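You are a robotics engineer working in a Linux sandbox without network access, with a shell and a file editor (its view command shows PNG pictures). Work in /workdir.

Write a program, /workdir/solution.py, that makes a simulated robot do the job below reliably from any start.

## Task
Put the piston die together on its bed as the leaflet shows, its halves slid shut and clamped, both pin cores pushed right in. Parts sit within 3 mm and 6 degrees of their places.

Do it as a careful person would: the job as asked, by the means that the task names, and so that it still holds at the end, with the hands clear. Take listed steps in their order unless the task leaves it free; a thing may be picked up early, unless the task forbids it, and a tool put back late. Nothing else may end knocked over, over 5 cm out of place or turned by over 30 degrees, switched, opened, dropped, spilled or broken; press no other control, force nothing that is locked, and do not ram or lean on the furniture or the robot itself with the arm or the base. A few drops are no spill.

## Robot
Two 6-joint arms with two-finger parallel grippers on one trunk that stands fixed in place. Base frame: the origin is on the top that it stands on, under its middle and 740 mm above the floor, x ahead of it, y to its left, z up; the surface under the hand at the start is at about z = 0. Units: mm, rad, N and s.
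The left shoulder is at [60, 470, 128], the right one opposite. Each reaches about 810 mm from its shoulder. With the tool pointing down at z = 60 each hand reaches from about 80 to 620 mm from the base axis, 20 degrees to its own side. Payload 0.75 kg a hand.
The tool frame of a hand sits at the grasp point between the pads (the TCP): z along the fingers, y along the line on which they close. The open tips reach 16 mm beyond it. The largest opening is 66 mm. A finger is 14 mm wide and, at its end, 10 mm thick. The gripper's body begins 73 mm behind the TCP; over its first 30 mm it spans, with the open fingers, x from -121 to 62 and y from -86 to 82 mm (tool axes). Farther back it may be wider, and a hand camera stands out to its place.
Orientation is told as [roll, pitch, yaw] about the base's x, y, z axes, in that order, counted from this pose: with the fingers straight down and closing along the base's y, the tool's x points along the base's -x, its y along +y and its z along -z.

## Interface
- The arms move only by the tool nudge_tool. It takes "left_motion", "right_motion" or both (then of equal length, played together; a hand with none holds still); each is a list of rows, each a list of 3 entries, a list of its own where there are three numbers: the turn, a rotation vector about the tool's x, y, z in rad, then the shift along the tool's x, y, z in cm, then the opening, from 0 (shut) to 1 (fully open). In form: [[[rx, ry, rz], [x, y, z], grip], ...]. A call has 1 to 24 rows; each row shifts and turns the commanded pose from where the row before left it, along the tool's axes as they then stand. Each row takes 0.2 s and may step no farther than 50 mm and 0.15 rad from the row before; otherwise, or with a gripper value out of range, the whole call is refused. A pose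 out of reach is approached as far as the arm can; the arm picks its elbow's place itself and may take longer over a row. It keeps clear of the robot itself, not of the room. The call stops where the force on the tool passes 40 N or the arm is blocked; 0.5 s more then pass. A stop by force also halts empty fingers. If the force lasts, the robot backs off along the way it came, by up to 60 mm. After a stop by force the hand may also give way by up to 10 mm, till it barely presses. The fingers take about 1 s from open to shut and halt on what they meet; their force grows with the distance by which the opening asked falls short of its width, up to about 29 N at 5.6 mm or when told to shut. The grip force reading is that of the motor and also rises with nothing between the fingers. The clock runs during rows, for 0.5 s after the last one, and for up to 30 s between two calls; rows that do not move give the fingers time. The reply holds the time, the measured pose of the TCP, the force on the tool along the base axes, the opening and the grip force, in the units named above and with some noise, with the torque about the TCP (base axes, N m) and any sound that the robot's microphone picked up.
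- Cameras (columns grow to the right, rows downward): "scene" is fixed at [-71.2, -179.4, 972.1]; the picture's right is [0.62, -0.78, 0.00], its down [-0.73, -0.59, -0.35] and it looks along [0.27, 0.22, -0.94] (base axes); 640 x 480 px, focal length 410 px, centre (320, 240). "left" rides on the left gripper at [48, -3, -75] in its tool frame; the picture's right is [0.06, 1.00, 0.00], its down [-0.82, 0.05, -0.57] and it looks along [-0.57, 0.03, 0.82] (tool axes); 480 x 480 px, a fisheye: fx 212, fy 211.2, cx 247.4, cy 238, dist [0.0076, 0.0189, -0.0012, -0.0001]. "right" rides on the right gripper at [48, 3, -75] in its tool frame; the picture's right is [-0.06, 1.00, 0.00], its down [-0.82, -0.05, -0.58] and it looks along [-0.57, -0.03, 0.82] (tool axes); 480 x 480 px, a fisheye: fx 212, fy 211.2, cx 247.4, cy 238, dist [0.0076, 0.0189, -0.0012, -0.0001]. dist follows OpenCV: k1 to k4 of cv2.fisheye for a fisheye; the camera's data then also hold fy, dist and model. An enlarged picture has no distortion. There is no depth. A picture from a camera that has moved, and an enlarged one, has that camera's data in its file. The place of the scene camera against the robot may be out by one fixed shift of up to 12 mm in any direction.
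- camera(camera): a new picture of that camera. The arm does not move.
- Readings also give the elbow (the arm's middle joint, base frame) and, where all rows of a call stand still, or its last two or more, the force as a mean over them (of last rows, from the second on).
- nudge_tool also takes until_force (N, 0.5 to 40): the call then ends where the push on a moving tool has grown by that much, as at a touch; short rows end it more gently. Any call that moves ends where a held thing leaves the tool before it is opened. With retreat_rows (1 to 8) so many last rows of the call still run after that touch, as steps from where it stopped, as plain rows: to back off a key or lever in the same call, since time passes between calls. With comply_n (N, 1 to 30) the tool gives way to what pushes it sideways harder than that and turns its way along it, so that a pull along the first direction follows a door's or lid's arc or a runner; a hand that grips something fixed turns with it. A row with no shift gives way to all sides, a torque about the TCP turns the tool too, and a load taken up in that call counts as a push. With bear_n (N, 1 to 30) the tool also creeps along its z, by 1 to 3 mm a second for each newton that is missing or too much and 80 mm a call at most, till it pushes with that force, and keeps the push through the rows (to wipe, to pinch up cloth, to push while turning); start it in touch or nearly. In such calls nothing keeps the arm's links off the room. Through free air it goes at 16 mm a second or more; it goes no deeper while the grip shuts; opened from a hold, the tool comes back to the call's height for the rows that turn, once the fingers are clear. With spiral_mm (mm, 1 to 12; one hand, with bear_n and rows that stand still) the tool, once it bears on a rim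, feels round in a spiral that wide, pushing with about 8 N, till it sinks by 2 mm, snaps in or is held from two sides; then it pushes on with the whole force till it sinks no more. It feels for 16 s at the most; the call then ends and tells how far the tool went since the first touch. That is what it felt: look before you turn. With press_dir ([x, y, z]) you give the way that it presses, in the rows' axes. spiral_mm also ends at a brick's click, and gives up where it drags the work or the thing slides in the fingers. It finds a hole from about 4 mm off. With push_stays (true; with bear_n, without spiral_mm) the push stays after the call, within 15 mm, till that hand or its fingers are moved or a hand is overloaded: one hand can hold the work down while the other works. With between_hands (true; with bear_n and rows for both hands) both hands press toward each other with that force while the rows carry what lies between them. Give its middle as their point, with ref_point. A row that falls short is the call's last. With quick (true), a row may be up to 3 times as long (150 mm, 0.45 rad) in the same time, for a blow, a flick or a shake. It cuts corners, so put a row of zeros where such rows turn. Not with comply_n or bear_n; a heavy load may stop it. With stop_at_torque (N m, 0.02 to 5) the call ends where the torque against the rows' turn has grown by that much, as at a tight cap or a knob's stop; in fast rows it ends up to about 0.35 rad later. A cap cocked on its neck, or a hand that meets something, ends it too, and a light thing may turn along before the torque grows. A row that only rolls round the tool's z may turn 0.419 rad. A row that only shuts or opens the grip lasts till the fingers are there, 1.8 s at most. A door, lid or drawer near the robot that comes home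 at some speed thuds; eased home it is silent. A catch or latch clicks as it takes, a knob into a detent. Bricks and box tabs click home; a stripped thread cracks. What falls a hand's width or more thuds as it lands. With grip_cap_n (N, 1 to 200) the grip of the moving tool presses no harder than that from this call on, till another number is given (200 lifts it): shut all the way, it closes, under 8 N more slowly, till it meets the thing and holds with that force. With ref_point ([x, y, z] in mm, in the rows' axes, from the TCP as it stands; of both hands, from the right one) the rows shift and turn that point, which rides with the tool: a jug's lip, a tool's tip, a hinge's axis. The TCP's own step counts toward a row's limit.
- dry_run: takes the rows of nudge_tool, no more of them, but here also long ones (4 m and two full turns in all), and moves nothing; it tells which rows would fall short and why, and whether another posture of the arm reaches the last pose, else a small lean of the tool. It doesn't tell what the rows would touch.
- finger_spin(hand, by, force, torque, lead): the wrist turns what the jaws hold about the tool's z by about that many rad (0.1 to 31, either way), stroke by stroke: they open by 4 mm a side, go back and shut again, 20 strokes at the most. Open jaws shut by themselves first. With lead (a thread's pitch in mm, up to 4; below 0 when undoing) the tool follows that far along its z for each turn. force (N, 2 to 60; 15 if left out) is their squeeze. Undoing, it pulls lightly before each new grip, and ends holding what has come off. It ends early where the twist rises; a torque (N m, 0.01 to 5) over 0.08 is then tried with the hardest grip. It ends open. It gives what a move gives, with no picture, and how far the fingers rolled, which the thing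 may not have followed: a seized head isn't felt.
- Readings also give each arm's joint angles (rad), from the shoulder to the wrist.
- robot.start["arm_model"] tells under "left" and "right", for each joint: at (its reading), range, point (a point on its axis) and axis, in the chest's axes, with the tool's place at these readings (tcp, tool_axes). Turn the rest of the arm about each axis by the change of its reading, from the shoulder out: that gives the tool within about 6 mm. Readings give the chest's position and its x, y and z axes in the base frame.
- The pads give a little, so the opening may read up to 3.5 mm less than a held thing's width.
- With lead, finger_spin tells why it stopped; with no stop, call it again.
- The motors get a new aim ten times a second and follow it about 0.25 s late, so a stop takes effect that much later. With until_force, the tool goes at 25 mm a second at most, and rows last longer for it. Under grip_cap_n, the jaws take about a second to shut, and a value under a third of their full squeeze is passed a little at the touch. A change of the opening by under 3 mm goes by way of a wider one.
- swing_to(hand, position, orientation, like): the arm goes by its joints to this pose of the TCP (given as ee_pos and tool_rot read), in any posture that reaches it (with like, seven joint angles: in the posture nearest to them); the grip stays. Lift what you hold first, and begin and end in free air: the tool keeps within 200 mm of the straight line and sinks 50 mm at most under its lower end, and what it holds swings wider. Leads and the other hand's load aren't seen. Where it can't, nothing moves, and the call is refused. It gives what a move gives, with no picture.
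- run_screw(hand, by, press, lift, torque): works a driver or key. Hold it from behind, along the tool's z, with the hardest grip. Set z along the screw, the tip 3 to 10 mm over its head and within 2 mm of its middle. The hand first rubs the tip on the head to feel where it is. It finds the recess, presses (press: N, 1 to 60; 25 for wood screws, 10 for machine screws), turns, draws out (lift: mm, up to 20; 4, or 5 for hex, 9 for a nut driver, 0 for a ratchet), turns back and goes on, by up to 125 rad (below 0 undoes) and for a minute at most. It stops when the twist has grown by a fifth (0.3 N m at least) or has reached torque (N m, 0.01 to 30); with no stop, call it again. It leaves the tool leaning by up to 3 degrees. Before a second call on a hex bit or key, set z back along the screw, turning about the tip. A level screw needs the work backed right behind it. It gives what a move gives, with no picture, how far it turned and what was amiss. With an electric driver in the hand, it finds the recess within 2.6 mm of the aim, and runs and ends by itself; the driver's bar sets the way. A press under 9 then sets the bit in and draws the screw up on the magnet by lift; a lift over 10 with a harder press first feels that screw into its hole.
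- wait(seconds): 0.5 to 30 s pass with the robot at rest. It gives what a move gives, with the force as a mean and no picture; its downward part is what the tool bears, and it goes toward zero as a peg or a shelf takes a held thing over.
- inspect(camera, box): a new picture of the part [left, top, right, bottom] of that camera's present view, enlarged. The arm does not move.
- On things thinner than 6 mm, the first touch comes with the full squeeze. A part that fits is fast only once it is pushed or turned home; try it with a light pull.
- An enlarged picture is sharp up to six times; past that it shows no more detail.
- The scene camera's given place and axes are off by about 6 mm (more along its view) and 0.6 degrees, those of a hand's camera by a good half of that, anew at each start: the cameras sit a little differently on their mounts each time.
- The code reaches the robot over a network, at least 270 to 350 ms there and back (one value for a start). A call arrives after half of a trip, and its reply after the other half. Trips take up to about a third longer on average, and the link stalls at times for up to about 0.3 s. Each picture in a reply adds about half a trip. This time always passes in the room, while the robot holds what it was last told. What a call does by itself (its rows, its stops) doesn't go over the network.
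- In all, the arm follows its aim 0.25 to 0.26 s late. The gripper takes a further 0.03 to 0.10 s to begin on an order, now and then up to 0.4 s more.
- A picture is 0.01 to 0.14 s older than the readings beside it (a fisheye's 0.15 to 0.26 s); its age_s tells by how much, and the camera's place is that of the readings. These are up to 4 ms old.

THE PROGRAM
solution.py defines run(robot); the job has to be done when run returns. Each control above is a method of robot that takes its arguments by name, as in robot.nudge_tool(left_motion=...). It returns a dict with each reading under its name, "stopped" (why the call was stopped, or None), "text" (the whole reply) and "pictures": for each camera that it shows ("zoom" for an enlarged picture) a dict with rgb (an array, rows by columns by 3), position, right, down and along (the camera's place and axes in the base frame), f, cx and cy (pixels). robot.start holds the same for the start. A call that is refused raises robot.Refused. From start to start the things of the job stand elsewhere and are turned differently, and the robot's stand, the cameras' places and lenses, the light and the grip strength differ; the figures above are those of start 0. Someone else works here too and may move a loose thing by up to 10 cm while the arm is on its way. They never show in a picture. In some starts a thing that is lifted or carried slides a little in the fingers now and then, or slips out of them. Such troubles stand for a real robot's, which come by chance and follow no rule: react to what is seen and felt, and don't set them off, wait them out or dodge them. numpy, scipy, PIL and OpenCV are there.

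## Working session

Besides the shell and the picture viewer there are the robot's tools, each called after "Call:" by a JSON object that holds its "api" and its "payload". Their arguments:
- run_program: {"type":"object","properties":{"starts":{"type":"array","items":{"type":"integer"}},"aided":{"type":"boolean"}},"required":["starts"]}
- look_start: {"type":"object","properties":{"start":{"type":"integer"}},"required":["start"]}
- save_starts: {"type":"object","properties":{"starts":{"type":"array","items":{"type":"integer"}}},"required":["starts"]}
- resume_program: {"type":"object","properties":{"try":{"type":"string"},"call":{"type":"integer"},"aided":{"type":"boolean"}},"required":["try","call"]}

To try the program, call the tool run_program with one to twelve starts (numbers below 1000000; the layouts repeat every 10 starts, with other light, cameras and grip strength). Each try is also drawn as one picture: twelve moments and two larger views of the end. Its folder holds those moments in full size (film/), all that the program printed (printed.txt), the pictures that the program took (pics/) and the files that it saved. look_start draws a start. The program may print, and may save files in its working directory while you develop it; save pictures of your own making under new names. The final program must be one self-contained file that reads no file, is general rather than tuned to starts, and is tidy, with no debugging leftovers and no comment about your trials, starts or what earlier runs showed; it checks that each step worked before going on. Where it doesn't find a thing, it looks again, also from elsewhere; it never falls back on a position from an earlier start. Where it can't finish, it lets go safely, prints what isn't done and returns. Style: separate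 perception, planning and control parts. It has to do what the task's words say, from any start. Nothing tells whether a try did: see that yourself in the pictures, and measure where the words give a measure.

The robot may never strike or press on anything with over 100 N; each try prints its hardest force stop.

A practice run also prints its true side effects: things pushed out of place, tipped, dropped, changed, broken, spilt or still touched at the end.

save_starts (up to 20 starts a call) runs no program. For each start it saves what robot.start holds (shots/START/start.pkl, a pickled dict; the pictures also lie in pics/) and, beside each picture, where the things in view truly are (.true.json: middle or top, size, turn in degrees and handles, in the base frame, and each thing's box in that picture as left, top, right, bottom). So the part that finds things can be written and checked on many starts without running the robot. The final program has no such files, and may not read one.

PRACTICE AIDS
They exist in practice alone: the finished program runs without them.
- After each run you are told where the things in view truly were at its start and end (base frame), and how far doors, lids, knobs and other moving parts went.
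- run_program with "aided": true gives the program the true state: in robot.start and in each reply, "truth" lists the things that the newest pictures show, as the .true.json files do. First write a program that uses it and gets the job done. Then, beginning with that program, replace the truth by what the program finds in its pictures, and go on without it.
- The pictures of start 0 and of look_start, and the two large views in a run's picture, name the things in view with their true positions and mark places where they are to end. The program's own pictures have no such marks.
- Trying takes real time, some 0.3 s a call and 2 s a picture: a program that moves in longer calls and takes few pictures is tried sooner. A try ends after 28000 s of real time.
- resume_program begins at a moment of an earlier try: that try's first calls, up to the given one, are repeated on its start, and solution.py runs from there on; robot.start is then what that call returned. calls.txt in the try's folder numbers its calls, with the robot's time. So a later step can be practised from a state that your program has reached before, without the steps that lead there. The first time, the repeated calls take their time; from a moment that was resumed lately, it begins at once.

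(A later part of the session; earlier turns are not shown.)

```bash
cd /workdir && cat src/35_find.py src/40_eye.py
```

```text
# =============================================================================================
# Perception: finding things and keeping track of them
# =============================================================================================

# How far a thing's place may be from the last estimate (mm and degrees, along and about x, y, z).
FIXED = (0.15, 0.15, 0.02, 0.01, 0.01, 0.1)
STANDING = (1.5, 1.5, 0.3, 0.2, 0.2, 1.5)
SEATED = (0.4, 0.4, 0.4, 0.7, 0.7, 0.7)
GUESSED = (6.0, 6.0, 0.3, 0.2, 0.2, 10.0)
FREE = (4.0, 4.0, 4.0, 6.0, 6.0, 6.0)


def covariance_of(spread):
    return np.linalg.inv(information_of(spread))


class Thing:
    """A part or fixture on the bench; its pose is None while it isn't known to lie anywhere."""

    def __init__(self, name):
        self.name, self.kind = name, KINDS[name]
        self.pose = self.covariance = self.drift = None
        self.loose = name != "bed" and name not in SEATS
        self.sighted = self.doubted = self.fitted = False

    def put(self, pose, spread, drift):
        self.pose, self.covariance, self.drift = pose, covariance_of(spread), drift
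        self.doubted = False

    def body(self, matched=True):
        placement = Placement(self.pose)
        if matched and self.drift is not None:
            placement.information = np.linalg.inv(self.covariance + covariance_of(self.drift))
        return Body(self.kind.mesh, placement, matched)

    @property
    def centre(self):
        return self.pose(self.kind.mesh.centre)


class View:
    """A picture, the camera's placement, and the bodies that ride with the camera."""

    def __init__(self, picture, camera, riders):
        self.picture, self.camera, self.riders = picture, camera, riders

    def fixed(self):
        camera = Placement(self.camera.pose)
        return View(self.picture, camera,
                    [Body(body.mesh, camera, False, body.offset) for body in self.riders])

    def with_bodies(self, bodies):
        return self.picture, self.camera, bodies + self.riders

    def pixels(self, points):
        return self.picture.project(self.camera.pose.inverse(points))

    def sees(self, pixels, known=()):
        """Whether a grid of pixels lies in the picture, clear of the gripper and known bodies."""
        grid = np.stack(np.meshgrid(*(np.arange(1.5, n, 4) for n in self.picture.size)), -1)
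        pose = self.camera.pose
        rays = self.picture.rays(grid.reshape(-1, 2)) @ pose.R.T
        clear = (cast(self.riders + list(known), pose.t, rays)[1] < 0).reshape(grid.shape[:2])
        near = self.picture.sample(cv2.blur(clear.astype(np.float32), (2, 2), anchor=(0, 0)), (pixels - 3.5) / 4)
        return (near > 0.8) & self.picture.shows(pixels)

    def colour_match(self, body, others):
        """How well the visible surface of a body has its colours, and how much of it is visible."""
        kind_points = body.mesh.points[body.mesh.fans]
        random = np.random.default_rng(0)
        area = np.linalg.norm(np.cross(*(kind_points[:, k] - kind_points[:, 0] for k in (1, 2))), axis=1)
        chosen = kind_points[random.choice(len(area), 400, p=area / area.sum())]
        points = body.pose((random.dirichlet([1, 1, 1], 400)[:, :, None] * chosen).sum(1))
        eye, pixels = self.camera.pose.t, self.pixels(points)
        rays = unit(points - eye)
        on_body = cast([body], eye, rays)[1] == 0
        _, owner, _, materials = cast([body] + others + self.riders, eye, rays)
        seen = (owner == 0) & self.picture.shows(pixels)
        likeness = np.zeros(len(points))
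        for material in np.unique(materials[seen]):
            own = seen & (materials == material)
            likeness[own] = self.picture.likeness(pixels[None, own], material)[0]
        return likeness.sum() / max(seen.sum(), 1), seen.sum() / max(on_body.sum(), 1)


def aim_camera(view, bodies, reach):
    """Turns the camera so that the bodies' edges shift onto the picture's."""
    points = EdgePoints(*view.with_bodies(bodies), 8.0)
    if len(points) > 20:
        middle = points.pixels().mean(0)
        old, new = view.picture.rays([middle, middle + best_shift(points, reach)])
        view.camera.pose = view.camera.pose @ Pose(R=turn(np.cross(new, old)))


def slide_body(view, body, others, reach, normal=None):
    """Shifts a body across the line of sight, or in a plane, onto the picture's edges."""
    points = EdgePoints(*view.with_bodies([body] + others), 4.0)
    if len(points) > 10:
        eye, centre = view.camera.pose.t, points.in_world().mean(0)
        pixel = view.pixels(centre) + best_shift(points, reach)
        ray = view.camera.pose.R @ view.picture.rays([pixel])[0]
        normal = unit(centre - eye) if normal is None else normal
        body.placement.pose = body.placement.pose.shifted(
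            eye + ray * ((centre - eye) @ normal) / (ray @ normal) - centre)


class Search:
    """Looks for a kind of thing in a view, by laying its outline over a map of the colours."""

    AREA = (-90.0, 560.0, -560.0, 560.0)

    def __init__(self, view, kind, height, known):
        self.eye, self.kind, self.height = view.camera.pose.t, kind, height
        x0, x1, y0, y1 = self.AREA
        self.corner, self.cell = np.array([x0, y0]), kind.spacing / 0.8
        self.reach = int(1.25 * kind.whole.radius / self.cell) + 6
        grid = np.stack(np.meshgrid(np.arange(x0, x1, self.cell), np.arange(y0, y1, self.cell),
                                    [height], indexing="ij"), -1)[:, :, 0]
        pixels = view.pixels(grid)
        seen = view.sees(pixels, known) & (unit(self.eye - grid)[..., 2] > 0.55)
        self.maps = {material: np.where(seen, view.picture.likeness(pixels, material),
                                        np.float32(0.55 if material == TABLE else 0.15))
                     for material in [TABLE, *np.unique(kind.looks[1])]}

    def _templates(self, pose, eye):
        """For each material, weights that reward it where it should show: the table's round about."""
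        points, materials, reach = pose(self.kind.looks[0]), self.kind.looks[1], self.reach
        order = np.argsort(points[:, 2])
        flat = eye + (points - eye) * (self.height - eye[2]) / np.minimum(points[:, 2:] - eye[2], -20)
        cells = np.rint((flat[order, :2] - pose(self.kind.whole.centre)[:2]) / self.cell)
        cells = np.clip(cells.astype(int) + reach, 0, 2 * reach)
        shown = np.zeros((2 * reach + 1,) * 2, np.uint8)
        shown[cells[:, 0], cells[:, 1]] = materials[order]
        inside = (shown != TABLE).astype(np.uint8)
        halo = cv2.dilate(inside, np.ones((9, 9))) > cv2.dilate(inside, np.ones((3, 3)))
        counts = {material: (shown == material).sum() for material in self.maps if material != TABLE}
        total = sum(math.sqrt(count) for count in counts.values())
        weights = {material: 0.5 * (shown == material) / (math.sqrt(max(count, 1)) * total)
                   for material, count in counts.items()}
        weights[TABLE] = 0.5 * (halo / halo.sum() - inside / inside.sum())
        return weights

    def _score(self, maps, weights):
        return sum(cv2.filter2D(maps[material], -1, weights[material].astype(np.float32),
                                borderType=cv2.BORDER_REPLICATE) for material in maps)

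    def _resting(self, R, cell, floor):
        middle = self.corner + self.cell * np.array(cell) - (R @ self.kind.whole.centre)[:2]
        return Pose(np.r_[middle, floor - (self.kind.whole.points @ R[2]).min()], R)

    def _seeds(self, turns, floor, count):
        """The cells where the thing, seen from straight above, fits best in some turn."""
        merit = np.max([self._score(self.maps, self._templates(self._resting(R, (0, 0), floor),
                                                               np.r_[self.corner, 1e5]))
                        for R in turns[::2]], 0)
        merit = cv2.GaussianBlur(merit, (0, 0), 1.0)
        peaks = np.argwhere(merit == cv2.dilate(merit, np.ones((self.reach // 2 * 2 + 1,) * 2)))
        return [cell for cell in peaks[np.argsort(-merit[tuple(peaks.T)])[:count]]
                if merit[tuple(cell)] > 0.6 * merit.max()]

    def matches(self, turns, floor, seeds=4):
        """(score, pose) of the best place round each seed for each turn."""
        found, play = [], self.reach // 2
        for cell in self._seeds(turns, floor, seeds):
            low = np.maximum(cell - self.reach - play, 0)
            window = tuple(slice(*ends) for ends in zip(low, cell + self.reach + play + 1))
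            maps = {material: image[window] for material, image in self.maps.items()}
            for R in turns:
                score = self._score(maps, self._templates(self._resting(R, cell, floor), self.eye))
                best = low + np.unravel_index(score.argmax(), score.shape)
                found.append((float(score.max()), self._resting(R, best, floor)))
        return found


def turns_of(kind, rest=np.eye(3), span=360.0):
    """The different turns of a thing that rests this way up."""
    upright = abs(rest[2, 2]) > 0.9
    if upright and kind.repeats == 0:
        return [rest]
    span = min(span, 360.0 / kind.repeats if upright else 360.0)
    count = math.ceil(span / np.clip(800 / kind.whole.radius, 6, 20))
    return [about_z(span * ((k + 0.5) / count - 0.5)) @ rest for k in range(count)]


def candidates(views, kind, turns, known, floor=0.0, count=5):
    """The likeliest distinct poses of a kind of thing in the views, beside the known bodies."""
    height = floor + np.ptp(kind.whole.points @ turns[0][2]) / 2
    found = [match for view in views for match in Search(view, kind, height, known).matches(turns, floor)]
    best = []
    for score, pose in sorted(found, key=lambda match: -match[0]):
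        apart = [pose.minus(other) for other in best]
        if score > 0.25 and all(np.linalg.norm(step[:3]) > 12 or np.linalg.norm(step[3:]) > 0.5
                                for step in apart):
            best.append(pose)
        if len(best) == count:
            break
    return best


def judge(views, mesh, placement, others, reaches=(8, 4, 3)):
    """Fits a body to views whose cameras are known. Gives its share of edges that are found
    and how well its colours match, in the views that show enough of it."""
    body = Body(mesh, placement)
    views = [view.fixed() for view in views]
    views = [view for view in views if view.colour_match(body, others)[1] > 0.25]
    if not views:
        return 0.0, 0.0
    point_sets = fit([view.with_bodies([body] + others) for view in views], reaches, 3.0)
    hit, sought = np.sum([points.support(body) for points in point_sets], 0)
    colour, visible = np.array([view.colour_match(body, others) for view in views]).T
    return hit / max(sought, 15), float(colour @ visible / max(visible.sum(), 1e-6))


def find_leaflet(views, known):
    """The leaflet's pose: its foot is where, ahead of the bed, bare table gives way to paper."""
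    cell, corner = 4.0, np.array([200.0, -480.0])
    grid = np.stack(np.meshgrid(np.arange(corner[0], 660, cell), np.arange(corner[1], 481, cell),
                                [0.0], indexing="ij"), -1)[:, :, 0]
    paper, count = 0.0, 0.3
    for view in views:
        pixels = view.pixels(grid)
        seen = view.sees(pixels, known)
        paper = paper + seen * (view.picture.likeness(pixels, CREAM) - view.picture.likeness(pixels, TABLE))
        count = count + seen
    paper = np.float32(paper / count)
    offsets = np.stack(np.meshgrid(np.arange(-40, 41), np.arange(-70, 71), [0], indexing="ij"), -1)[:, :, 0]
    best = (0.0, None)
    for yaw in np.arange(-26, 26.1, 1.5):
        x, y, _ = np.moveaxis(cell * offsets @ about_z(yaw), -1, 0)
        card, round_about = (x > 0) & (x < 30) & (abs(y) < 214), (abs(x) < 30) & (abs(y) < 260)
        score = cv2.filter2D(paper, -1, np.float32(2.0 * card - round_about) / round_about.sum(),
                             borderType=cv2.BORDER_CONSTANT)
        if score.max() > best[0]:
            x, y = corner + cell * np.array(np.unravel_index(score.argmax(), score.shape))
            best = (score.max(), placed(x, y, 0, yaw))
    return best[1] if best[0] > 0.15 else None
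# =============================================================================================
# Perception: the camera on a hand
# =============================================================================================

# How far a held thing may have moved in the fingers, along and about the tool's axes.
GRIPPED = (0.3, 0.3, 0.5, 0.7, 1.2, 0.7)
CLOSED_ON = (1.5, 1.5, 0.4, 2.0, 2.0, 4.0)
SLIPPED = (1.5, 0.6, 4.0, 2.0, 8.0, 2.0)


class Bench:
    """What is known of the things on the table."""

    def __init__(self):
        self.bed, self.leaflet = Thing("bed"), None
        self.things = [self.bed]

    def add(self, name):
        self.things.append(Thing(name))
        return self.things[-1]

    def known(self, *but):
        return [thing for thing in self.things if thing.pose is not None and thing not in but]

    def scenery(self, *but):
        card = [Body(KINDS["leaflet"].mesh, Placement(self.leaflet), False)] if self.leaflet else []
        return card + [thing.body(False) for thing in self.known(*but) if not thing.doubted]

    def find(self, thing, views, rests=(np.eye(3),), floor=0.0):
        """Seeks a thing that lies one of these ways up. A rack brings its parts with it."""
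        kind, others, best = thing.kind, self.scenery(thing), (0.0, None)
        for rest in rests:
            for pose in candidates(views, kind, turns_of(kind, rest), others, floor):
                placement = Placement(pose, GUESSED)
                edges, colour = judge(views, kind.whole, placement, others)
                if edges > 0.62 and colour > 0.5 and edges + colour > best[0]:
                    best = (edges + colour, placement.pose)
                if best[0] > 1.5:
                    break
        if best[0]:
            thing.put(best[1], (2.0, 2.0, 0.3, 0.2, 0.2, 2.0), STANDING if thing.loose else FIXED)
            for name, seat in SEATS.get(thing.name, []):
                self.add(name).put(thing.pose @ seat, (2.0, 2.0, 0.4, 0.7, 0.7, 2.0), SEATED)
        return best[0] > 0


def gripper_bodies(placement, tool, gap, matched=False):
    """The gripper's bodies, where the tool has this pose within the placement."""
    sides = [tool @ side @ Pose([0, gap / 2, 0]) for side in (Pose(), MIRROR)]
    return ([Body(FINGER, placement, matched, side) for side in sides]
            + [Body(KNUCKLE, placement, False, side) for side in sides]
            + [Body(PALM, placement, False, tool)])


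class Eye:
    """Keeps an arm's calibration, the things' places and the held thing's pose up to date."""

    def __init__(self, robot, bench, arm):
        self.robot, self.bench, self.arm, self.calibration = robot, bench, arm, arm.calibration
        self.lens, self.last = Picture(robot.start["pictures"][arm.hand]), None
        self.finger_pictures = []
        self.measure_fingers(self.lens)

    def snap(self, focus=None, size=170):
        """A new view: the whole picture, or the part round a point enlarged."""
        arm = self.arm
        if focus is None:
            data = self.robot.camera(camera=arm.hand)["pictures"][arm.hand]
        else:
            pixel = self.lens.project(self.calibration.camera(arm.angles).pose.inverse(focus))
            corner = np.clip(pixel - size / 2, 60, 420 - size).astype(int)
            box = np.r_[corner, corner + size].tolist()
            data = self.robot.inspect(camera=arm.hand, box=box)["pictures"]["zoom"]
        picture = Picture(data, self.lens.table, focus is None)
        if focus is None:
            self.lens = picture
        arm.note_picture(data)
        camera, tool = self.calibration.camera(arm.angles), self.calibration.camera_in_tool.inverse
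        riders = gripper_bodies(camera, tool, arm.gap)
        if arm.held:
            riders.append(Body(arm.held.kind.mesh, camera, False, tool @ arm.hold))
        self.last = View(picture, camera, riders)
        return self.last

    def locate(self, view, widen=1.0):
        """Fits the camera and the known things to a view. Tells whether that worked."""
        things = self.bench.known()
        bodies = [thing.body(not thing.doubted) for thing in things]
        spread = np.sqrt(np.diag(np.linalg.inv(view.camera.information)))
        reach = widen * 3 * view.picture.focal[0] * (spread[:3].max() / 200 + spread[3:].max())
        aim_camera(view, bodies, int(np.clip(reach, 8, 60)))
        points, = fit([view.with_bodies(bodies)], (8 * widen, 4, 3), 5.0)
        hit, sought = points.support()
        if hit < 30 or hit < 0.5 * sought:
            view.camera.pose = view.camera.prior
            return False
        self.calibration.learn(self.arm.angles, view.camera)
        for thing, body in zip(things, bodies):
            hit, sought = points.support(body)
            thing.sighted = sought >= 12 and hit >= 0.55 * sought
            if thing.sighted and thing.drift is not None:
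                thing.pose, thing.covariance = body.pose, body.placement.covariance
            elif thing.loose and sought >= 25 and hit < 0.35 * sought:
                thing.doubted = True
        return True

    def locate_by_bed(self, view):
        """Finds the bed in a view whose camera may be far from where it is thought to be."""
        bed, forecast = self.bench.bed, view.camera.pose
        for apparent in candidates([view], bed.kind, turns_of(bed.kind, span=48), [], count=3):
            placement = Placement(bed.pose or apparent, None if bed.pose else (40, 40, 0.01, 0.01, 0.01, 20))
            view.camera.pose = placement.pose @ apparent.inverse @ forecast
            body = Body(bed.kind.mesh, placement)
            aim_camera(view, [body], 20)
            hit, sought = fit([view.with_bodies([body])], (16, 12, 8, 5, 3), 4.0)[0].support()
            if hit > 60 and hit > 0.65 * sought:
                bed.pose = body.pose
                view.camera.information = self.calibration.loosen_base(self.arm.angles)
                view.camera.prior = forecast
                fit([view.with_bodies([bed.body()])], (4, 3), 4.0)
                self.calibration.learn(self.arm.angles, view.camera)
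                return True
        view.camera.pose = forecast
        return False

    def look(self, focus=None):
        """Takes a picture and learns from it. Gives the view, or None if it couldn't be placed."""
        view = self.snap(focus)
        located = self.calibration.anchored and (self.locate(view) or self.locate(view, 2.5))
        if not located and focus is None:
            located = self.locate_by_bed(view)
        return view if located else None

    def measure_fingers(self, picture):
        """Learns where the empty fingers lie before the camera: first from their bare outline."""
        self.finger_pictures.append((picture, self.arm.gap))
        mount, camera, fits = self.calibration.mount, Placement(Pose()), []
        for first, reaches in ((Pose(), (24, 16, 10, 5)), (self.calibration.fingers, (4,))):
            placement = Placement(Pose(), (4.0, 4.0, 4.0, 0.4, 0.4, 0.4))
            placement.pose = mount.inverse @ first @ mount
            views = [(picture, camera, gripper_bodies(placement, mount.inverse, gap, True))
                     for picture, gap in self.finger_pictures]
            fit([(picture.without_dark(), *rest) for picture, *rest in views], reaches, 4.0)
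            fits.append((sum(points.support()[0] for points in fit(views, (3, 2), 4.0)), placement))
        self.calibration.fingers = mount @ max(fits, key=lambda one: one[0])[1].pose @ mount.inverse

    def _fit_held(self, view, spread, reaches, first=Pose()):
        """Fits the held part to a view. Gives its edges found and sought, and its pose in the tool."""
        arm, camera = self.arm, Placement(view.camera.pose)
        tool = camera.pose @ self.calibration.camera_in_tool.inverse
        placement = Placement(tool @ Pose(PAD), spread, tool.R)
        placement.pose = placement.pose @ first
        body = Body(arm.held.kind.mesh, placement, True, Pose(-PAD) @ arm.gripped)
        others = self.bench.scenery() + gripper_bodies(Placement(tool), Pose(), arm.gap)
        points, = fit([(view.picture, camera, [body] + others)], reaches, 4.0)
        return (*points.support(within=1.6), tool.inverse @ body.pose)

    def see_held(self, view, spread=GRIPPED):
        """Finds how the held part lies in the fingers. Tells whether it shows there."""
        arm = self.arm
        hit, sought, arm.hold = self._fit_held(view, spread, (8, 5, 3))
        firsts = [Pose()] if hit > 0.6 * sought else [
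            Pose([0, 0, z], about_y(lean)) for z in (0, 4) for lean in (0, -12, 12)]
        slipped = max((self._fit_held(view, SLIPPED, (16, 10, 6, 3), first) for first in firsts),
                      key=lambda one: one[0] / (one[1] + 20))
        if slipped[0] / (slipped[1] + 20) > hit / (sought + 20) + 0.08:
            hit, sought, arm.hold = slipped
            arm.gripped = arm.hold
        return hit > max(15, 0.4 * sought)
```

```bash
cd /workdir && cat src/45_plan.py src/50_control.py
```

```text
# =============================================================================================
# Planning: grasps and routes
# =============================================================================================

ALL_ROUND = tuple(range(0, 360, 15))
ALONG_X, ALONG_Y = (90, 270), (0, 180)
LEANS = (0, 10, -10, 20, -20, 32, -32)

# For each part: where the fingertips close on it, at which turns about its z, its width there,
# and the leans of the hand about the line of closing.
GRIPS = {
    "side core": [((0, 11.9, 20.0), ALONG_Y, 10.9, LEANS)],
    "wedge core": [((0, 0, 19.0), ALONG_X, 38.2, LEANS)],
    "left half": [((0, 31.0, 42.0), ALONG_Y, 10.0, LEANS[:5])],
    "right half": [((0, -31.0, 42.0), ALONG_Y, 10.0, LEANS[:5])],
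    "clamp": [((0, 0, 26.5), ALONG_X, 15.8, LEANS), ((0, 0, 24.0), ALONG_Y, 30.0, LEANS)],
    "pin core": [((0, 0, 10.0), ALONG_Y, 21.2, [90 + lean for lean in LEANS])],
    "dowel": [((0, 0, 23.5), ALL_ROUND, 9.9, LEANS)],
    "ring insert": [((0, 0, 7.0), ALL_ROUND, 51.8, LEANS[:5])],
    "foam filter": [((0, 0, 13.5), ALL_ROUND, 24.0, LEANS)],
    "crown die": [((0, 0, 17.0), ALL_ROUND, 37.7, LEANS)],
    "pouring cup": [((0, 0, 35.0), ALL_ROUND, 41.5, LEANS)],
    "feeder sleeve": [((0, 0, 27.0), ALL_ROUND, 26.1, LEANS)],
}

HULLS = [Mesh(moved(finger_faces(), Pose([0, 0, FINGERTIPS[2] - 16]))), KNUCKLE]
BODY_HULLS = [Mesh(prism(rectangle(-121, 62, -86, 86), -135, -71, BLACK)),
              Mesh(prism(oblong(55, 55), -260, -135, BLACK))]


def robot_points():
    """Points on the trunk's pole and on the arms' bases, in the base frame."""
    pole = [at_height(circle(radius, -0.17 * max(z - 40, 0)), z)
            for z in range(0, 420, 8) for radius in [52 if z < 40 else 36 if z < 100 else 22]]
    bases = [at_height(circle(radius, 60, y, 72), z) for y in (-470, 470)
             for z in range(0, 200, 8) for radius in ((105, 95, 85, 75) if z < 24 else (70,))]
    return np.concatenate(pole + bases)


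ROBOT_POINTS = robot_points()


class Obstacles:
    """Points on all that the gripper must keep clear of."""

    def __init__(self, bench, base, *but):
        low = [thing.pose(thing.kind.points) for thing in bench.known(*but)]
        tall = [base(ROBOT_POINTS)] + ([bench.leaflet(KINDS["leaflet"].points)] if bench.leaflet else [])
        self.low, self.tall = np.concatenate(low + [np.zeros((1, 3))]), np.concatenate(tall)

    @staticmethod
    def _distance(points, tool, opening):
        local = tool.inverse(points[np.abs(points[:, :2] - tool.t[:2]).max(1) < 230])
        beside = np.c_[local[:, 0], np.abs(local[:, 1]) - opening / 2, local[:, 2]]
        least = 30.0
        for hulls, cloud in ((HULLS, beside), (BODY_HULLS, local)):
            for hull in hulls:
                near = cloud[((cloud > hull.low - least) & (cloud < hull.high + least)).all(1)]
                if len(near):
                    least = min(least, (near @ hull.normals.T - hull.offsets).max(1).min())
        return least

    def room(self, tool, opening):
        """How far the gripper is from the things and the table, and, less a margin, from the rest."""
        lowest = min(tool(hull.points + [0, side * opening / 2, 0])[:, 2].min()
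                     for hull in HULLS[:1] + BODY_HULLS for side in (-1, 1))
        return min(self._distance(self.low, tool, opening), 3 * lowest, self.headroom(tool, opening))

    def headroom(self, tool, opening):
        return (self._distance(self.tall, tool, opening) - 4) / 2

    def height_near(self, *places):
        """The height of the tallest thing near the line through the places."""
        tops = [0.0]
        for start, end in zip(places, places[1:]):
            along = np.clip((self.low[:, :2] - start[:2]) @ unit(end[:2] - start[:2]),
                            0, np.linalg.norm(end[:2] - start[:2]))
            off = self.low[:, :2] - start[:2] - along[:, None] * unit(end[:2] - start[:2])
            tops.append(self.low[np.linalg.norm(off, axis=1) < 100, 2].max(initial=0))
        return max(tops)


def line(start, end, step=35.0):
    """Poses along a straight move, one for each row."""
    change = end.minus(start)
    count = math.ceil(max(np.linalg.norm(change[:3]) / step, np.linalg.norm(change[3:]) / 0.12,
                          1e-6))
    return [start.toward(end, k / count) for k in range(1, count + 1)]


def posture_for(calibration, pose):
    """The joint angles for a pose with the elbow up and the forearm unrolled."""
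    linkage = calibration.linkage
    reach = (pose.t - 200 * pose.R[:, 2] - linkage.points[1])[:2]
    home = (linkage.points[4] - linkage.points[1])[:2]
    waist = linkage.home[0] + linkage.axes[0, 2] * math.radians(wrap(math.degrees(
        math.atan2(reach[1], reach[0]) - math.atan2(home[1], home[0]))))
    guess = np.array([waist, 0.0, 1.6, 0.0, 1.5, 0.0])
    tool, jacobian = linkage.forward(guess)
    twist = tool.R.T @ pose.R
    guess[5] = math.radians(Pose(R=twist).yaw) * np.sign(jacobian[3:, 5] @ tool.R[:, 2])
    angles = calibration.angles_for(pose, guess)
    angles[5] = wrap(angles[5], 2 * math.pi)
    return angles


def strain(calibration, pose):
    """How near a pose takes the arm to the ends of its joints: 0 if far, infinite if beyond."""
    angles = posture_for(calibration, pose)
    margins = np.min([angles - calibration.linkage.range[:, 0], calibration.linkage.range[:, 1] - angles], 0)
    margins[2] = min(margins[2], 0.6 * angles[2] - 0.1)
    missed = np.linalg.norm(calibration.tool(angles).t - pose.t) > 1
    return math.inf if missed or margins.min() < 0.08 else 12 * np.maximum(0.35 - margins, 0).sum()


def sweep(calibration, start, end):
    """Poses along the straight line from start to end, turning each joint the way that it can."""
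    first, last = posture_for(calibration, start), posture_for(calibration, end)
    change = end.minus(start)
    count = 1 + math.ceil(max(np.linalg.norm(change[:3]) / 38, np.linalg.norm(change[3:]) / 0.125,
                              abs(last[5] - first[5]) / 0.14))
    shares = np.r_[(np.arange(count) + 0.5) / count, 1]
    turns = [calibration.tool(first + share * (last - first)).R for share in shares[:-1]] + [end.R]
    return [Pose(start.t + share * change[:3], R) for share, R in zip(shares, turns)]


def route(calibration, obstacles, start, end, hanging, opening):
    """Poses from start to end: up, over the things and round the tall obstacles, and down."""
    middle = np.array([200.0, np.clip((start.t[1] + end.t[1]) / 2, -220, 220), 0.0])
    best = (-math.inf, None)
    for stops in ([], [start.R], [end.R], [start.R, end.R]):
        corners = [start] + [Pose(middle, R) for R in stops] + [end]
        height = obstacles.height_near(*(corner.t for corner in corners)) + hanging + 25
        corners = [corner.shifted(UP * max(0.0, height - corner.t[2])) for corner in corners]
        over = [pose for here, there in zip(corners, corners[1:]) for pose in sweep(calibration, here, there)]
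        room = min(obstacles.headroom(pose, opening) for pose in over)
        if room > best[0] + 1:
            best = (room, line(start, corners[0], 25) + over + line(corners[-1], end, 20))
        if room > min(8, *(obstacles.headroom(corners[k], opening) - 1 for k in (0, -1))):
            break
    return best[1]


class Grasp:
    """A way to move a part: the tool's pose on it, and the turn about its z that it is to end with."""

    def __init__(self, cost, pose, width, opening, spin):
        self.cost, self.pose, self.width, self.opening, self.spin = cost, pose, width, opening, spin

    @property
    def release(self):
        return min(self.width + 7, FULL_GAP)


def levelled(thing):
    """A thing's pose; a round one that lies is rolled so that its y is level and its x points down."""
    if thing.kind.repeats or thing.pose.tilt < 45 or thing.pose.tilt > 135:
        return thing.pose
    across = unit(np.cross(UP, thing.pose.R[:, 2]))
    return Pose(thing.pose.t, np.c_[np.cross(across, thing.pose.R[:, 2]), across, thing.pose.R[:, 2]])


def plan_grasps(calibration, obstacles, thing, places):
    """Ways to take a thing from where it lies through the places, the best first."""
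    costs = {}

    def cost_of(tool, opening, rises):
        key = (*np.round(tool.t, 1), *np.round(tool.R, 2).flat, opening)
        if key not in costs:
            lean = 180 - tool.tilt
            costs[key] = math.inf if lean > 50 else lean / 8 + max(
                strain(calibration, tool.shifted(UP * rise)) for rise in (0, 65))
            if math.isfinite(costs[key]):
                room = min(obstacles.room(tool.shifted(UP * rise), opening) for rise in rises)
                costs[key] += 16 / (min(room, 10) + 1) if room > 0.3 else 40 - 4 * room
        return costs[key]

    grasps, repeats = [], thing.kind.repeats
    for point, spins, width, leans in GRIPS[thing.name]:
        for spin, lean in itertools.product(spins, leans):
            R = about_z(spin) @ POINTING_DOWN @ about_y(lean)
            grasp = Grasp(0, Pose(point - R @ PAD, R), width, None, None)
            grasp.cost, grasp.opening = min(
                (cost_of(thing.pose @ grasp.pose, opening, (0, 8, 20, 40)) + extra, opening)
                for opening, extra in ((min(width + 14, FULL_GAP), 0), (grasp.release, 2)))
            if math.isfinite(grasp.cost):
                cost, grasp.spin = min(
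                    (max(cost_of(place @ placed(yaw=turned_by) @ grasp.pose, grasp.release, (0, 10, 25))
                         for place in places), turned_by)
                    for turned_by in (range(0, 360, 360 // repeats) if repeats else ALL_ROUND))
                grasp.cost += cost
                grasps.append(grasp)
    return sorted((grasp for grasp in grasps if grasp.cost < 75), key=lambda grasp: grasp.cost)
# =============================================================================================
# Control: moving a soft arm with sticky joints to where it should be
# =============================================================================================

class Friction:
    """How far each joint trails its command: the middle and the half-width of its dead band.
    The shoulder sags and sticks the more the farther the arm is stretched out."""

    STRETCHED = np.array([[0, -0.024, 0, 0, 0, 0], [0, 0.011, 0, 0, 0, 0]])
    LOADED = np.array([0.1, 1.0, 1.0, 0.3, 0.5, 0.2])

    def __init__(self):
        self.middle = np.array([0.0, -15.0, -7.0, 0.0, 0.0, 0.0]) / 1000
        self.width = np.array([2.3, 11.5, 8.5, 2.5, 4.0, 4.0]) / 1000
        self.covariance = np.array([np.diag([0.008 * loaded, 0.25 * width]) ** 2
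                                    for loaded, width in zip(self.LOADED, self.width)])

    def lead(self, way, reach):
        middle, width = self.STRETCHED * (reach / 400 - 1)
        return self.middle + middle + way * (self.width + width)

    def learn(self, miss, way, driven, travel):
        self.covariance[:, 0, 0] += self.LOADED ** 2 * (0.001 ** 2 + (0.004 * travel) ** 2)
        self.covariance[:, 1, 1] += (0.02 * self.width) ** 2
        slopes = np.c_[np.ones(6), way]
        spread = np.einsum("jab,jb->ja", self.covariance, slopes)
        gain = spread / ((spread * slopes).sum(1) + 0.002 ** 2)[:, None] * driven[:, None]
        self.middle = self.middle + gain[:, 0] * miss
        self.width = np.clip(self.width + gain[:, 1] * miss, 0.0005, 0.04)
        self.covariance -= gain[:, :, None] * spread[:, None, :]

    def doubt(self):
        """Allows for a change of the load."""
        self.covariance[:, 0, 0] += (0.01 * self.LOADED) ** 2


def row(step, opening):
    return [turn_vector(step.R).tolist(), (step.t / 10).tolist(), float(np.clip(opening / FULL_GAP, 0, 1))]


class Arm:
    """One arm and its gripper. All poses are true poses of the tool, as far as they are known."""

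    SETTLING_ROWS = 3

    def __init__(self, robot, hand):
        self.robot, self.hand = robot, hand
        self.calibration = Calibration(robot.start, hand)
        self.linkage = self.calibration.linkage
        self.friction = Friction()
        self._note(robot.start)
        self.aim, self.way = self.angles, np.zeros(6)
        self.take_over(robot.start)
        self.opening = FULL_GAP
        self.held = self.hold = self.gripped = None

    @property
    def pose(self):
        return self.calibration.tool(self.angles)

    def _note(self, reply):
        angles = np.array(reply[self.hand + "_joint angles"], float)[self.linkage.moving]
        self.angles = self.linkage.inverse(read_tool(reply, self.hand), angles)
        self.gap = reply[self.hand + "_finger_gap"]
        self.stopped, self.force = reply["stopped"], np.array(reply[self.hand + "_contact_force"])

    def take_over(self, reply):
        """Makes the pose that was read the commanded one, from which all rows count."""
        self.aim = self.angles
        self._note(self.robot.swing_to(
            hand=self.hand, position=list(reply[self.hand + "_ee_pos"]),
            orientation=list(reply[self.hand + "_tool_rot"]), like=list(reply[self.hand + "_joint angles"])))

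    def note_picture(self, data):
        """A picture's camera data are the newest reading of the arm's pose."""
        tool = read_camera(data) @ self.calibration.mount.inverse
        self.angles = self.linkage.inverse(tool, self.angles)

    def _rows(self, aims, opening):
        rows, last = [], self.linkage.forward(self.aim)[0]
        for aim in aims:
            pose = self.linkage.forward(aim)[0]
            change = pose.minus(last)
            count = int(max(np.linalg.norm(change[:3]) / 49, np.linalg.norm(change[3:]) / 0.147)) + 1
            for left in range(count, 0, -1):
                following = last.toward(pose, 1 / left)
                step, last = last.inverse @ following, following
                rows.append(row(step, opening))
        return rows

    def _send(self, aims, **options):
        """Plays the joint aims; tells whether the arm got through all of them."""
        rows = self._rows(aims, self.opening)
        for first in range(0, len(rows), 24):
            reply = self.robot.nudge_tool(**{self.hand + "_motion": rows[first:first + 24]}, **options)
            self._note(reply)
            if self.stopped or "out of reach" in reply["text"] or "would meet" in reply["text"]:
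                self.aim = self.angles
                self.friction.doubt()
                return False
        self.aim = aims[-1]
        return True

    def _lead(self, angles):
        wrist = self.linkage.forward(angles)[0]([0, 0, -200])
        return self.friction.lead(self.way, np.linalg.norm((wrist - self.linkage.points[0])[:2]))

    def _spare_reversals(self, step, angles, tip, way):
        """A joint step that puts the tip as well beside its way, but rather leans the tool a little
        or misses the depth than turn the shoulder or the elbow back through its dead band."""
        tool, jacobian = self.linkage.forward(angles)
        along = np.outer(way, way)
        weights = np.block([[(np.eye(3) - along) / 0.2 + along / 1.0, np.zeros((3, 3))],
                            [np.zeros((3, 3)), np.eye(3) / math.radians(0.4)]])
        effect, options = weights @ lever(tool.R @ tip) @ jacobian, []
        for moving in ([0, 1, 2, 3, 4, 5], [0, 2, 3, 4, 5], [0, 1, 3, 4, 5], [0, 3, 4, 5]):
            option = np.zeros(6)
            option[moving] = np.linalg.lstsq(effect[:, moving], effect @ step, rcond=None)[0]
            turned_back = (option * self.way < 0)[1:3].sum()
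            options.append((((effect @ (option - step)) ** 2).sum() + 8 * turned_back, option))
        return min(options, key=lambda one: one[0])[1]

    def follow(self, poses, opening=None, touching=False, fine=None, **options):
        """Leads each joint through its dead band so that the tool passes through the poses.
        For a fine move, `fine` gives the tool's point that matters and the way it is going."""
        self.opening = self.opening if opening is None else opening
        before = self.angles
        self.calibration.travel(np.linalg.norm(poses[-1].minus(self.pose) * [1, 1, 1, 100, 100, 100]))
        aims, aim, reached, driven = [], self.aim, self.angles, np.zeros(6, bool)
        for pose in poses:
            step = self.calibration.angles_for(pose, reached) - reached
            if fine:
                step = self._spare_reversals(step, reached, *fine)
            moves = np.abs(step) > 0.0007
            self.way = np.where(moves, np.sign(step), self.way)
            reached, driven = reached + moves * step, driven | moves
            aim = np.where(moves, reached + self._lead(reached), aim)
            aims.append(aim)
        through = self._send(aims + [aim] * self.SETTLING_ROWS, **options)
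        if through and not touching:
            self.friction.learn(reached - self.angles, self.way, driven,
                                np.linalg.norm(self.angles - before))
        return through

    def go(self, pose, step=35.0, **options):
        return self.follow(line(self.pose, pose, step), **options)

    def can_follow(self, poses):
        """Asks the robot whether the arm gets through the poses without meeting itself."""
        rows, last, angles = [], self.linkage.forward(self.aim)[0], self.angles
        for number, pose in enumerate(poses):
            angles = self.calibration.angles_for(pose, angles)
            if (len(poses) - 1 - number) % math.ceil(len(poses) / 24) == 0:
                following = self.linkage.forward(angles)[0]
                step, last = last.inverse @ following, following
                rows.append(row(step, self.opening))
        try:
            return "fall short" not in self.robot.dry_run(**{self.hand + "_motion": rows})["text"]
        except self.robot.Refused:
            return False

    def relax(self):
        """Takes the strain out of the joints, where they stand."""
        self.way = np.zeros(6)
        return self._send([self.angles + self._lead(self.angles)])

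    def grip(self, opening, rows=1, **options):
        self.opening = opening
        return self._send([self.aim] * rows, **options)
```

```bash
cd /workdir && cat src/60_skills.py src/70_job.py dev/log.py dev/trace.py dev/opts.py
```

```text
# =============================================================================================
# Control: picking parts up and fitting them
# =============================================================================================

class Trouble(Exception):
    """A step went wrong in a way that calls for a new start of it."""


class Seat:
    """Where a part belongs. It goes in along `way`, and meets its mouth `entry` mm before the end.
    The fingers let go `short` mm before the end; a half is then slid from `slide` mm away."""

    def __init__(self, label, name, frame, pose, entry, way=(0, 0, -1), short=0.0, slide=(0, 0, 0)):
        self.label, self.name, self.frame, self.local = label, name, frame, pose
        self.entry, self.short, self.thing = entry, short, None
        self.local_way, self.local_slide = np.array(way, float), np.array(slide, float)
        self.mouths = [entry] + [14.0] * (name == "wedge core")
        mesh = KINDS[name].mesh
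        self.tip = np.r_[mesh.centre[:2] * (KINDS[name].repeats == 1), mesh.low[2]]

    @property
    def pose(self):
        return self.frame() @ self.local

    @property
    def way(self):
        return self.frame().R @ self.local_way

    def before(self, distance):
        """The part's pose so far before the end of its way in."""
        return self.pose.shifted(self.frame().R @ self.local_slide - distance * self.way)

    def miss(self, pose):
        """How far a part at this pose is from home: short of it, beside it (mm), turned (degrees)."""
        kind, relative = KINDS[self.name], self.pose.inverse @ pose
        shift = self.pose(kind.mesh.centre) - pose(kind.mesh.centre)
        if kind.repeats != 1:
            shift = self.pose.t - pose.t
        spun = wrap(relative.yaw, 360 / kind.repeats) if kind.repeats else 0.0
        short = shift @ self.way
        return short, np.linalg.norm(shift - short * self.way), math.hypot(relative.tilt, spun)


class Hand:
    """An arm with its camera, and what they can do together."""

    def __init__(self, robot, bench, side):
        self.bench, self.arm = bench, Arm(robot, side)
        self.eye, self.calibration = Eye(robot, bench, self.arm), self.arm.calibration
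        self.sign, self.parked = 1 if side == "left" else -1, False

    def obstacles(self, *but):
        return Obstacles(self.bench, self.calibration.base, *but)

    def route(self, start, end, load=None):
        hanging = FINGERTIPS[2] if load is None else max(FINGERTIPS[2], -(load @ start.R[2]).min())
        return route(self.calibration, self.obstacles(), start, end, hanging, FULL_GAP)

    def travel(self, pose, opening=None):
        arm, self.parked = self.arm, False
        load = arm.hold(arm.held.kind.mesh.points) if arm.held else None
        if not arm.follow(self.route(arm.pose, pose, load) + [pose], opening):
            raise Trouble("the arm was stopped on its way")

    def over(self, x, y, z, yaw):
        """A pose of the tool pointing down, given for the left hand and mirrored for the right."""
        return self.calibration.base @ Pose([x, self.sign * y, z], about_z(self.sign * yaw) @ POINTING_DOWN)

    def park(self):
        if not self.parked:
            self.travel(self.over(260, 400, 220, 0), FULL_GAP)
        self.parked = True

    def look_at_hand(self):
        return self.eye.look(self.arm.pose(FINGERTIPS + [6, 0, 6]))

    def pick(self, thing, grasp):
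        arm = self.arm
        top = thing.pose(thing.kind.mesh.points)[:, 2].max() - (thing.pose @ grasp.pose)(FINGERTIPS)[2]
        self.travel((thing.pose @ grasp.pose).shifted(UP * (top + 40)), grasp.opening)
        self.eye.look()
        for rise in (top + 6, 4):
            if not thing.sighted:
                raise Trouble(f"the {thing.name} isn't where it was")
            arm.go((thing.pose @ grasp.pose).shifted(UP * rise), 8, fine=(PAD, UP))
            self.look_at_hand()
        arm.go(thing.pose @ grasp.pose, 2, fine=(PAD, UP))
        self.note("at grasp", (thing.pose @ grasp.pose).inverse(arm.pose(PAD)) - PAD)
        lying, thing.pose = thing.pose, None
        arm.grip(0, 2)
        if not grasp.width - 4.5 < arm.gap < grasp.width + 2.5:
            thing.pose, thing.doubted = lying, True
            self.let_go(grasp.opening)
            raise Trouble(f"the fingers missed the {thing.name}")
        arm.held, arm.gripped = thing, arm.pose.inverse @ lying
        arm.gripped = arm.hold = arm.gripped.shifted([0, -arm.gripped(grasp.pose(PAD))[1], 0])
        self.eye.see_held(self.look_at_hand() or self.eye.last, CLOSED_ON)
        arm.gripped = arm.hold
        arm.relax()
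        arm.friction.doubt()
        arm.follow([arm.pose.shifted(UP * rise) for rise in (2, 5, 10, 16, 24, 34, 45)])
        self.check_held()

    def check_held(self):
        arm = self.arm
        if arm.gap < 4:
            thing, arm.held = arm.held, None
            raise Trouble(f"the {thing.name} slipped out of the fingers")

    def let_go(self, opening, rise=30):
        arm = self.arm
        arm.relax()
        if arm.held:
            arm.held.put(arm.pose @ arm.hold, FREE, SEATED)
        arm.held = None
        arm.grip(opening, 2)
        arm.friction.doubt()
        arm.go(arm.pose.shifted(UP * rise), 8)

    def watch(self, wide=False):
        """The held part's pose on the bench, from a new picture."""
        self.check_held()
        if wide:
            self.eye.look()
        self.eye.see_held(self.look_at_hand() or self.eye.last)
        return self.arm.pose @ self.arm.hold

    def tool_for(self, seat, grasp, distance, aside=(0, 0, 0)):
        return seat.before(distance).shifted(aside) @ placed(yaw=grasp.spin) @ self.arm.hold.inverse

    def tip(self, seat):
        """The held part's point that goes in first, in the tool's axes."""
        return self.arm.hold(seat.tip)

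    def offset(self, seat):
        """How far the held part's tip still has to go, and how far it lies beside its way."""
        miss = seat.before(0)(seat.tip) - self.arm.pose(self.tip(seat))
        return miss @ seat.way, seat.way * (miss @ seat.way) - miss

    def advance(self, seat, grasp, distance, aside=(0, 0, 0), step=2.5, touching=False):
        self.arm.go(self.tool_for(seat, grasp, distance, aside), step, touching=touching,
                    fine=(self.tip(seat), seat.way))

    def line_up(self, seat, grasp, aside):
        """Brings the held part to just before the seat's mouth."""
        for gap in (8.0, 5.0, 3.5, 2.5, 2.0, 1.5):
            self.advance(seat, grasp, seat.entry + gap, aside, 5)
            self.watch()
            left, beside = self.offset(seat)
            self.note("line", left - seat.entry, beside - aside, seat.miss(self.arm.pose @ self.arm.hold)[2])
            if left < seat.entry + 6 and np.linalg.norm(beside - aside) < 0.6:
                break

    def feed(self, seat, grasp, aside):
        """Feeds the part in by strides short enough to press only lightly on what stops it."""
        left = self.offset(seat)[0]
        while left > seat.short - 1.5:
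            free = left - max((mouth for mouth in seat.mouths if mouth < left + 3), default=seat.short)
            stride = np.clip(free + 2, 4, 8)
            self.advance(seat, grasp, max(left - stride, seat.short - 3.5), aside, touching=True)
            before, (left, beside) = left, self.offset(seat)
            self.note("feed", left, beside, self.arm.force)
            if before - left < 1.2:
                break
        self.watch()
        return self.offset(seat)[0]

    def note(self, *words):
        pass

    def insert(self, seat, grasp):
        arm = self.arm
        sideways = abs(seat.way[2]) < 0.5
        self.travel(self.tool_for(seat, grasp, seat.entry + (12 if sideways else 25)).shifted(UP * 20 * sideways))
        self.watch(wide=True)
        across = unit(np.cross(seat.way, seat.frame().R[:, 0]))
        for angle in (None, 90, 270, 0, 180):
            aside = np.zeros(3) if angle is None else 1.3 * turn(seat.way * math.radians(angle)) @ across
            self.line_up(seat, grasp, aside)
            left = self.feed(seat, grasp, aside)
            self.note("fed", left)
            if left < seat.short + 2.5:
                break
            self.advance(seat, grasp, seat.entry + 10, step=4, touching=True)
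            self.watch()
        if seat.local_slide.any():
            arm.relax()
            here = arm.pose
            end = (seat.pose @ arm.hold.inverse).shifted(-3 * unit(seat.frame().R @ seat.local_slide))
            arm.go(end, 3, touching=True)
            self.note("slid", seat.miss(self.watch()), arm.force)
        thing = arm.held
        self.let_go(grasp.release)
        return thing
# =============================================================================================
# The job
# =============================================================================================

# Where a hand goes to look over its side of the table: x, y, z, turn, and the fingers' opening.
OUTLOOKS = [(215, 150, 215, -20, 66), (320, 270, 200, -20, 35), (110, 190, 190, -80, 15)]
RACKS = {"left": ["core rack", "pin rack"], "right": ["dowel rack", "pin rack"]}
LOOSE = ["left half", "right half", "crown die", "clamp", "clamp", "pouring cup", "foam filter",
         "feeder sleeve", "ring insert"]


class Job:
    def __init__(self, robot):
        self.bench = Bench()
        self.hands = [Hand(robot, self.bench, side) for side in ("right", "left")]
        self.make_seats()

    def make_seats(self):
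        bed, die = self.bed_frame, self.die_frame
        self.seats = [
            Seat("right side core", "side core", bed, placed(0, 0, CORE_FOOT, 180), 14),
            Seat("left side core", "side core", bed, placed(0, 0, CORE_FOOT), 14),
            Seat("wedge core", "wedge core", bed, placed(0, 0, CORE_FOOT), 45.5),
            Seat("left half", "left half", bed, placed(0, 0, BED_TOP), 8, slide=(0, 32, 0)),
            Seat("right half", "right half", bed, placed(0, 0, BED_TOP), 8, slide=(0, -32, 0)),
            Seat("far clamp", "clamp", die, placed(51, 0, 27), 18.4),
            Seat("near clamp", "clamp", die, placed(-77, 0, 27), 18.4),
            Seat("left pin core", "pin core", die, Pose([0, 43.9, 19.4], LYING), 26, (0, -1, 0)),
            Seat("right pin core", "pin core", die, Pose([0, -43.9, 19.4], LYING.T), 26, (0, 1, 0)),
            Seat("ring insert", "ring insert", die, placed(0, 0, 37.6), 10, short=6.5),
            Seat("left dowel", "dowel", die, placed(28.8, 26, 35), 12.6),
            Seat("right dowel", "dowel", die, placed(28.8, -26, 35), 12.6),
            Seat("foam filter", "foam filter", die, placed(-50, 0, 37.6), 10),
            Seat("crown die", "crown die", die, placed(0, 0, HALF_HEIGHT), 18),
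            Seat("pouring cup", "pouring cup", die, placed(-50, 0, HALF_HEIGHT), 6.5),
            Seat("feeder sleeve", "feeder sleeve", self.crown_frame, placed(0, 0, 9.8), 13.6),
        ]

    def named(self, name):
        return [thing for thing in self.bench.things if thing.name == name]

    def bed_frame(self):
        return self.bench.bed.pose

    def die_frame(self):
        left, right = self.named("left half")[0].pose, self.named("right half")[0].pose
        middle = left.toward(right, 0.5)
        return placed(*middle.t[:2], BED_TOP, middle.yaw)

    def crown_frame(self):
        return self.named("crown die")[0].pose

    def use(self, hand):
        for other in self.hands:
            if other is not hand:
                other.park()
        return hand

    def survey(self):
        bench, views = self.bench, []
        for hand in self.hands:
            self.use(hand)
            racks, own = [bench.add(name) for name in RACKS[hand.arm.hand]], []
            for *place, opening in OUTLOOKS:
                hand.travel(hand.over(*place), opening)
                view = hand.eye.look()
                hand.eye.measure_fingers(hand.eye.last.picture)
                own += [view] if view else []
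                for rack in racks:
                    if rack.pose is None:
                        bench.find(rack, own)
            views += own
        bench.leaflet = find_leaflet(views, bench.scenery())
        for name in LOOSE:
            bench.find(bench.add(name), views)

    def choose(self, seat):
        """The part for a seat, the hand to move it and the grasp."""
        things = [thing for thing in self.named(seat.name) if not thing.fitted and thing.pose is not None]
        thing = min(things, key=lambda thing: np.linalg.norm(thing.centre - seat.before(100).t))
        thing.pose = levelled(thing)
        places = [seat.before(seat.short), seat.pose.shifted(-seat.short * seat.way), seat.before(seat.entry + 12)]
        for hand in sorted(self.hands, key=lambda hand: -hand.sign * (thing.centre[1] - seat.pose.t[1] / 2)):
            grasps = plan_grasps(hand.calibration, hand.obstacles(thing), thing, places)
            if grasps:
                self.use(hand)
            for grasp in grasps[:8]:
                start, end = thing.pose @ grasp.pose, places[0] @ placed(yaw=grasp.spin) @ grasp.pose
                if hand.arm.can_follow(hand.route(hand.arm.pose, start) + hand.route(start, end)):
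                    return thing, hand, grasp
        raise Trouble(f"no grasp reaches the {seat.name}")

    def fit(self, seat):
        thing, hand, grasp = self.choose(seat)
        hand.note("grasp", hand.arm.hand, grasp.cost, (thing.pose @ grasp.pose).R[:, 0], (seat.pose @ placed(yaw=grasp.spin) @ grasp.pose).R[:, 0])
        hand.pick(thing, grasp)
        hand.insert(seat, grasp)
        thing.fitted, seat.thing = True, thing
        thing.pose = thing.pose.shifted(seat.way * seat.short)
        hand.look_at_hand()
        hand.eye.look()
        hand.note("done", thing.sighted, np.array(seat.miss(thing.pose)))


def run(robot):
    job = Job(robot)
    job.survey()
    for seat in job.seats:
        job.fit(seat)


import pickle as _pickle
class Log:
    def __init__(s,robot): s.robot=robot; s.items=[('start',{},robot.start)]; s.start=robot.start; s.Refused=robot.Refused; s.tag=''
    def __getattr__(s,name):
        def f(**k):
            r=getattr(s.robot,name)(**k); r['tag']=s.tag; s.items.append((name,k,r)); return r
        return f
    def save(s): _pickle.dump(s.items,open('log.pkl','wb'))
np.set_printoptions(precision=2,suppress=True,linewidth=170)


# ---- development tail: trace, checkpoints, overlays
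import os as _os, time as _time, traceback as _tb
np.set_printoptions(precision=2,suppress=True,linewidth=170)
RESUME=None; STOP=99; OVERLAYS=True
if _os.path.exists('/workdir/dev/opts.py'): exec(open('/workdir/dev/opts.py').read())
_G=globals(); _L=None
def _calls(): return _L.base+len(_L.items)-1
def _note(self,*w): print(f'  [{_calls()}]',*[f'{x:.2f}' if isinstance(x,float) else np.array(x) if isinstance(x,tuple) else x for x in w],flush=True)
Hand.note=_note
class _P(_pickle.Pickler):
    def persistent_id(s,o):
        if isinstance(o,type) and _G.get(o.__name__) is o and o.__module__==Job.__module__: return 'g:'+o.__name__
        if isinstance(o,Kind): return 'k:'+o.name
        if isinstance(o,Log): return 'r:'
        if isinstance(o,View): return 'n:'
class _U(_pickle.Unpickler):
    def persistent_load(s,i): return {'g':lambda n:_G[n],'k':lambda n:KINDS[n],'r':lambda n:_L,'n':lambda n:None}[i[0]](i[2:])
def _overlay(ps,im):
    hit=((ps.trust>0.1)&(np.abs(ps.misses())<1.5)).any(1) if len(ps) else []
    for u,h in zip(ps.pixels(),hit):
        x,y=np.rint(u).astype(int); im[max(y,0):y+1+(not h),max(x,0):x+1]=(0,255,0) if h else (255,0,255)
_S={}
def _m(p): return (p.t,p.R)
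def _dump(eye,view):
    a=eye.arm; tool=view.camera.pose@eye.calibration.camera_in_tool.inverse
    _S[_calls()]=dict(i=len(_L.items)-1,hand=a.hand,cam=_m(view.camera.pose),tool=_m(tool),gap=a.gap,things=[(eye.bench.things.index(t),t.name,_m(t.pose),t.fitted) for t in eye.bench.known()],held=a.held and (a.held.name,_m(tool@a.hold)))
    if not OVERLAYS: return
    im=(255*(view.picture.rgb/255.)**.7).astype(np.uint8); a=eye.arm; cam=Placement(view.camera.pose); tool=cam.pose@eye.calibration.camera_in_tool.inverse
    b=[Body(t.kind.mesh,Placement(t.pose)) for t in eye.bench.known()]+gripper_bodies(Placement(tool),Pose(),a.gap,True)
    if a.held: b.append(Body(a.held.kind.mesh,Placement(tool@a.hold)))
    if eye.bench.known(): _overlay(fit([(view.picture,cam,b)],(3,),5)[0],im)
    cv2.putText(im,str(_calls()),(4,16),0,.5,(255,255,0),1); cv2.imwrite(f'ov_{_calls():04d}.png',im[...,::-1])
_look=Eye.look; _see=Eye.see_held
def _look2(self,focus=None):
    v=_look(self,focus)
    if v is None: print(f'  [{_calls()}] look failed')
    if not self.arm.held or focus is None: _dump(self,self.last)
    return v
def _see2(self,view,*a):
    old=self.arm.hold; anchor=self.arm.gripped; ok=_see(self,view,*a); d=(self.arm.hold@Pose(old.inverse(PAD))).minus(Pose(PAD,old.R))
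    if not ok or np.linalg.norm(d[:3])>.5 or np.linalg.norm(d[3:])>.02: print(f'  [{_calls()}] held',ok,'slip' if anchor is not self.arm.gripped else '',d[:3],np.degrees(d[3:]),self.arm.gap)
    _dump(self,view); return ok
Eye.look=_look2; Eye.see_held=_see2
def run(robot):
    global _L
    _L=robot=Log(robot); robot.base=0; first=0
    try:
        if RESUME:
            job,robot.base,first=_U(open(RESUME,'rb')).load(); old=job.seats; job.make_seats()
            for a,b in zip(old,job.seats): b.thing=a.thing
        else:
            job=Job(robot); job.survey(); print('survey:',[t.name for t in job.bench.things if t.pose is None],job.bench.bed.pose.t,job.bench.bed.pose.yaw)
        for n,seat in list(enumerate(job.seats))[first:STOP]:
            with open(f'ck{n}.pkl','wb') as f: _P(f).dump((job,_calls(),n))
            print(f'== {n} {seat.label} at call {_calls()}'); robot.tag=seat.label; job.fit(seat)
    except Exception: _tb.print_exc()
    finally: robot.save(); _pickle.dump(_S,open('states.pkl','wb'))
STOP=7
```

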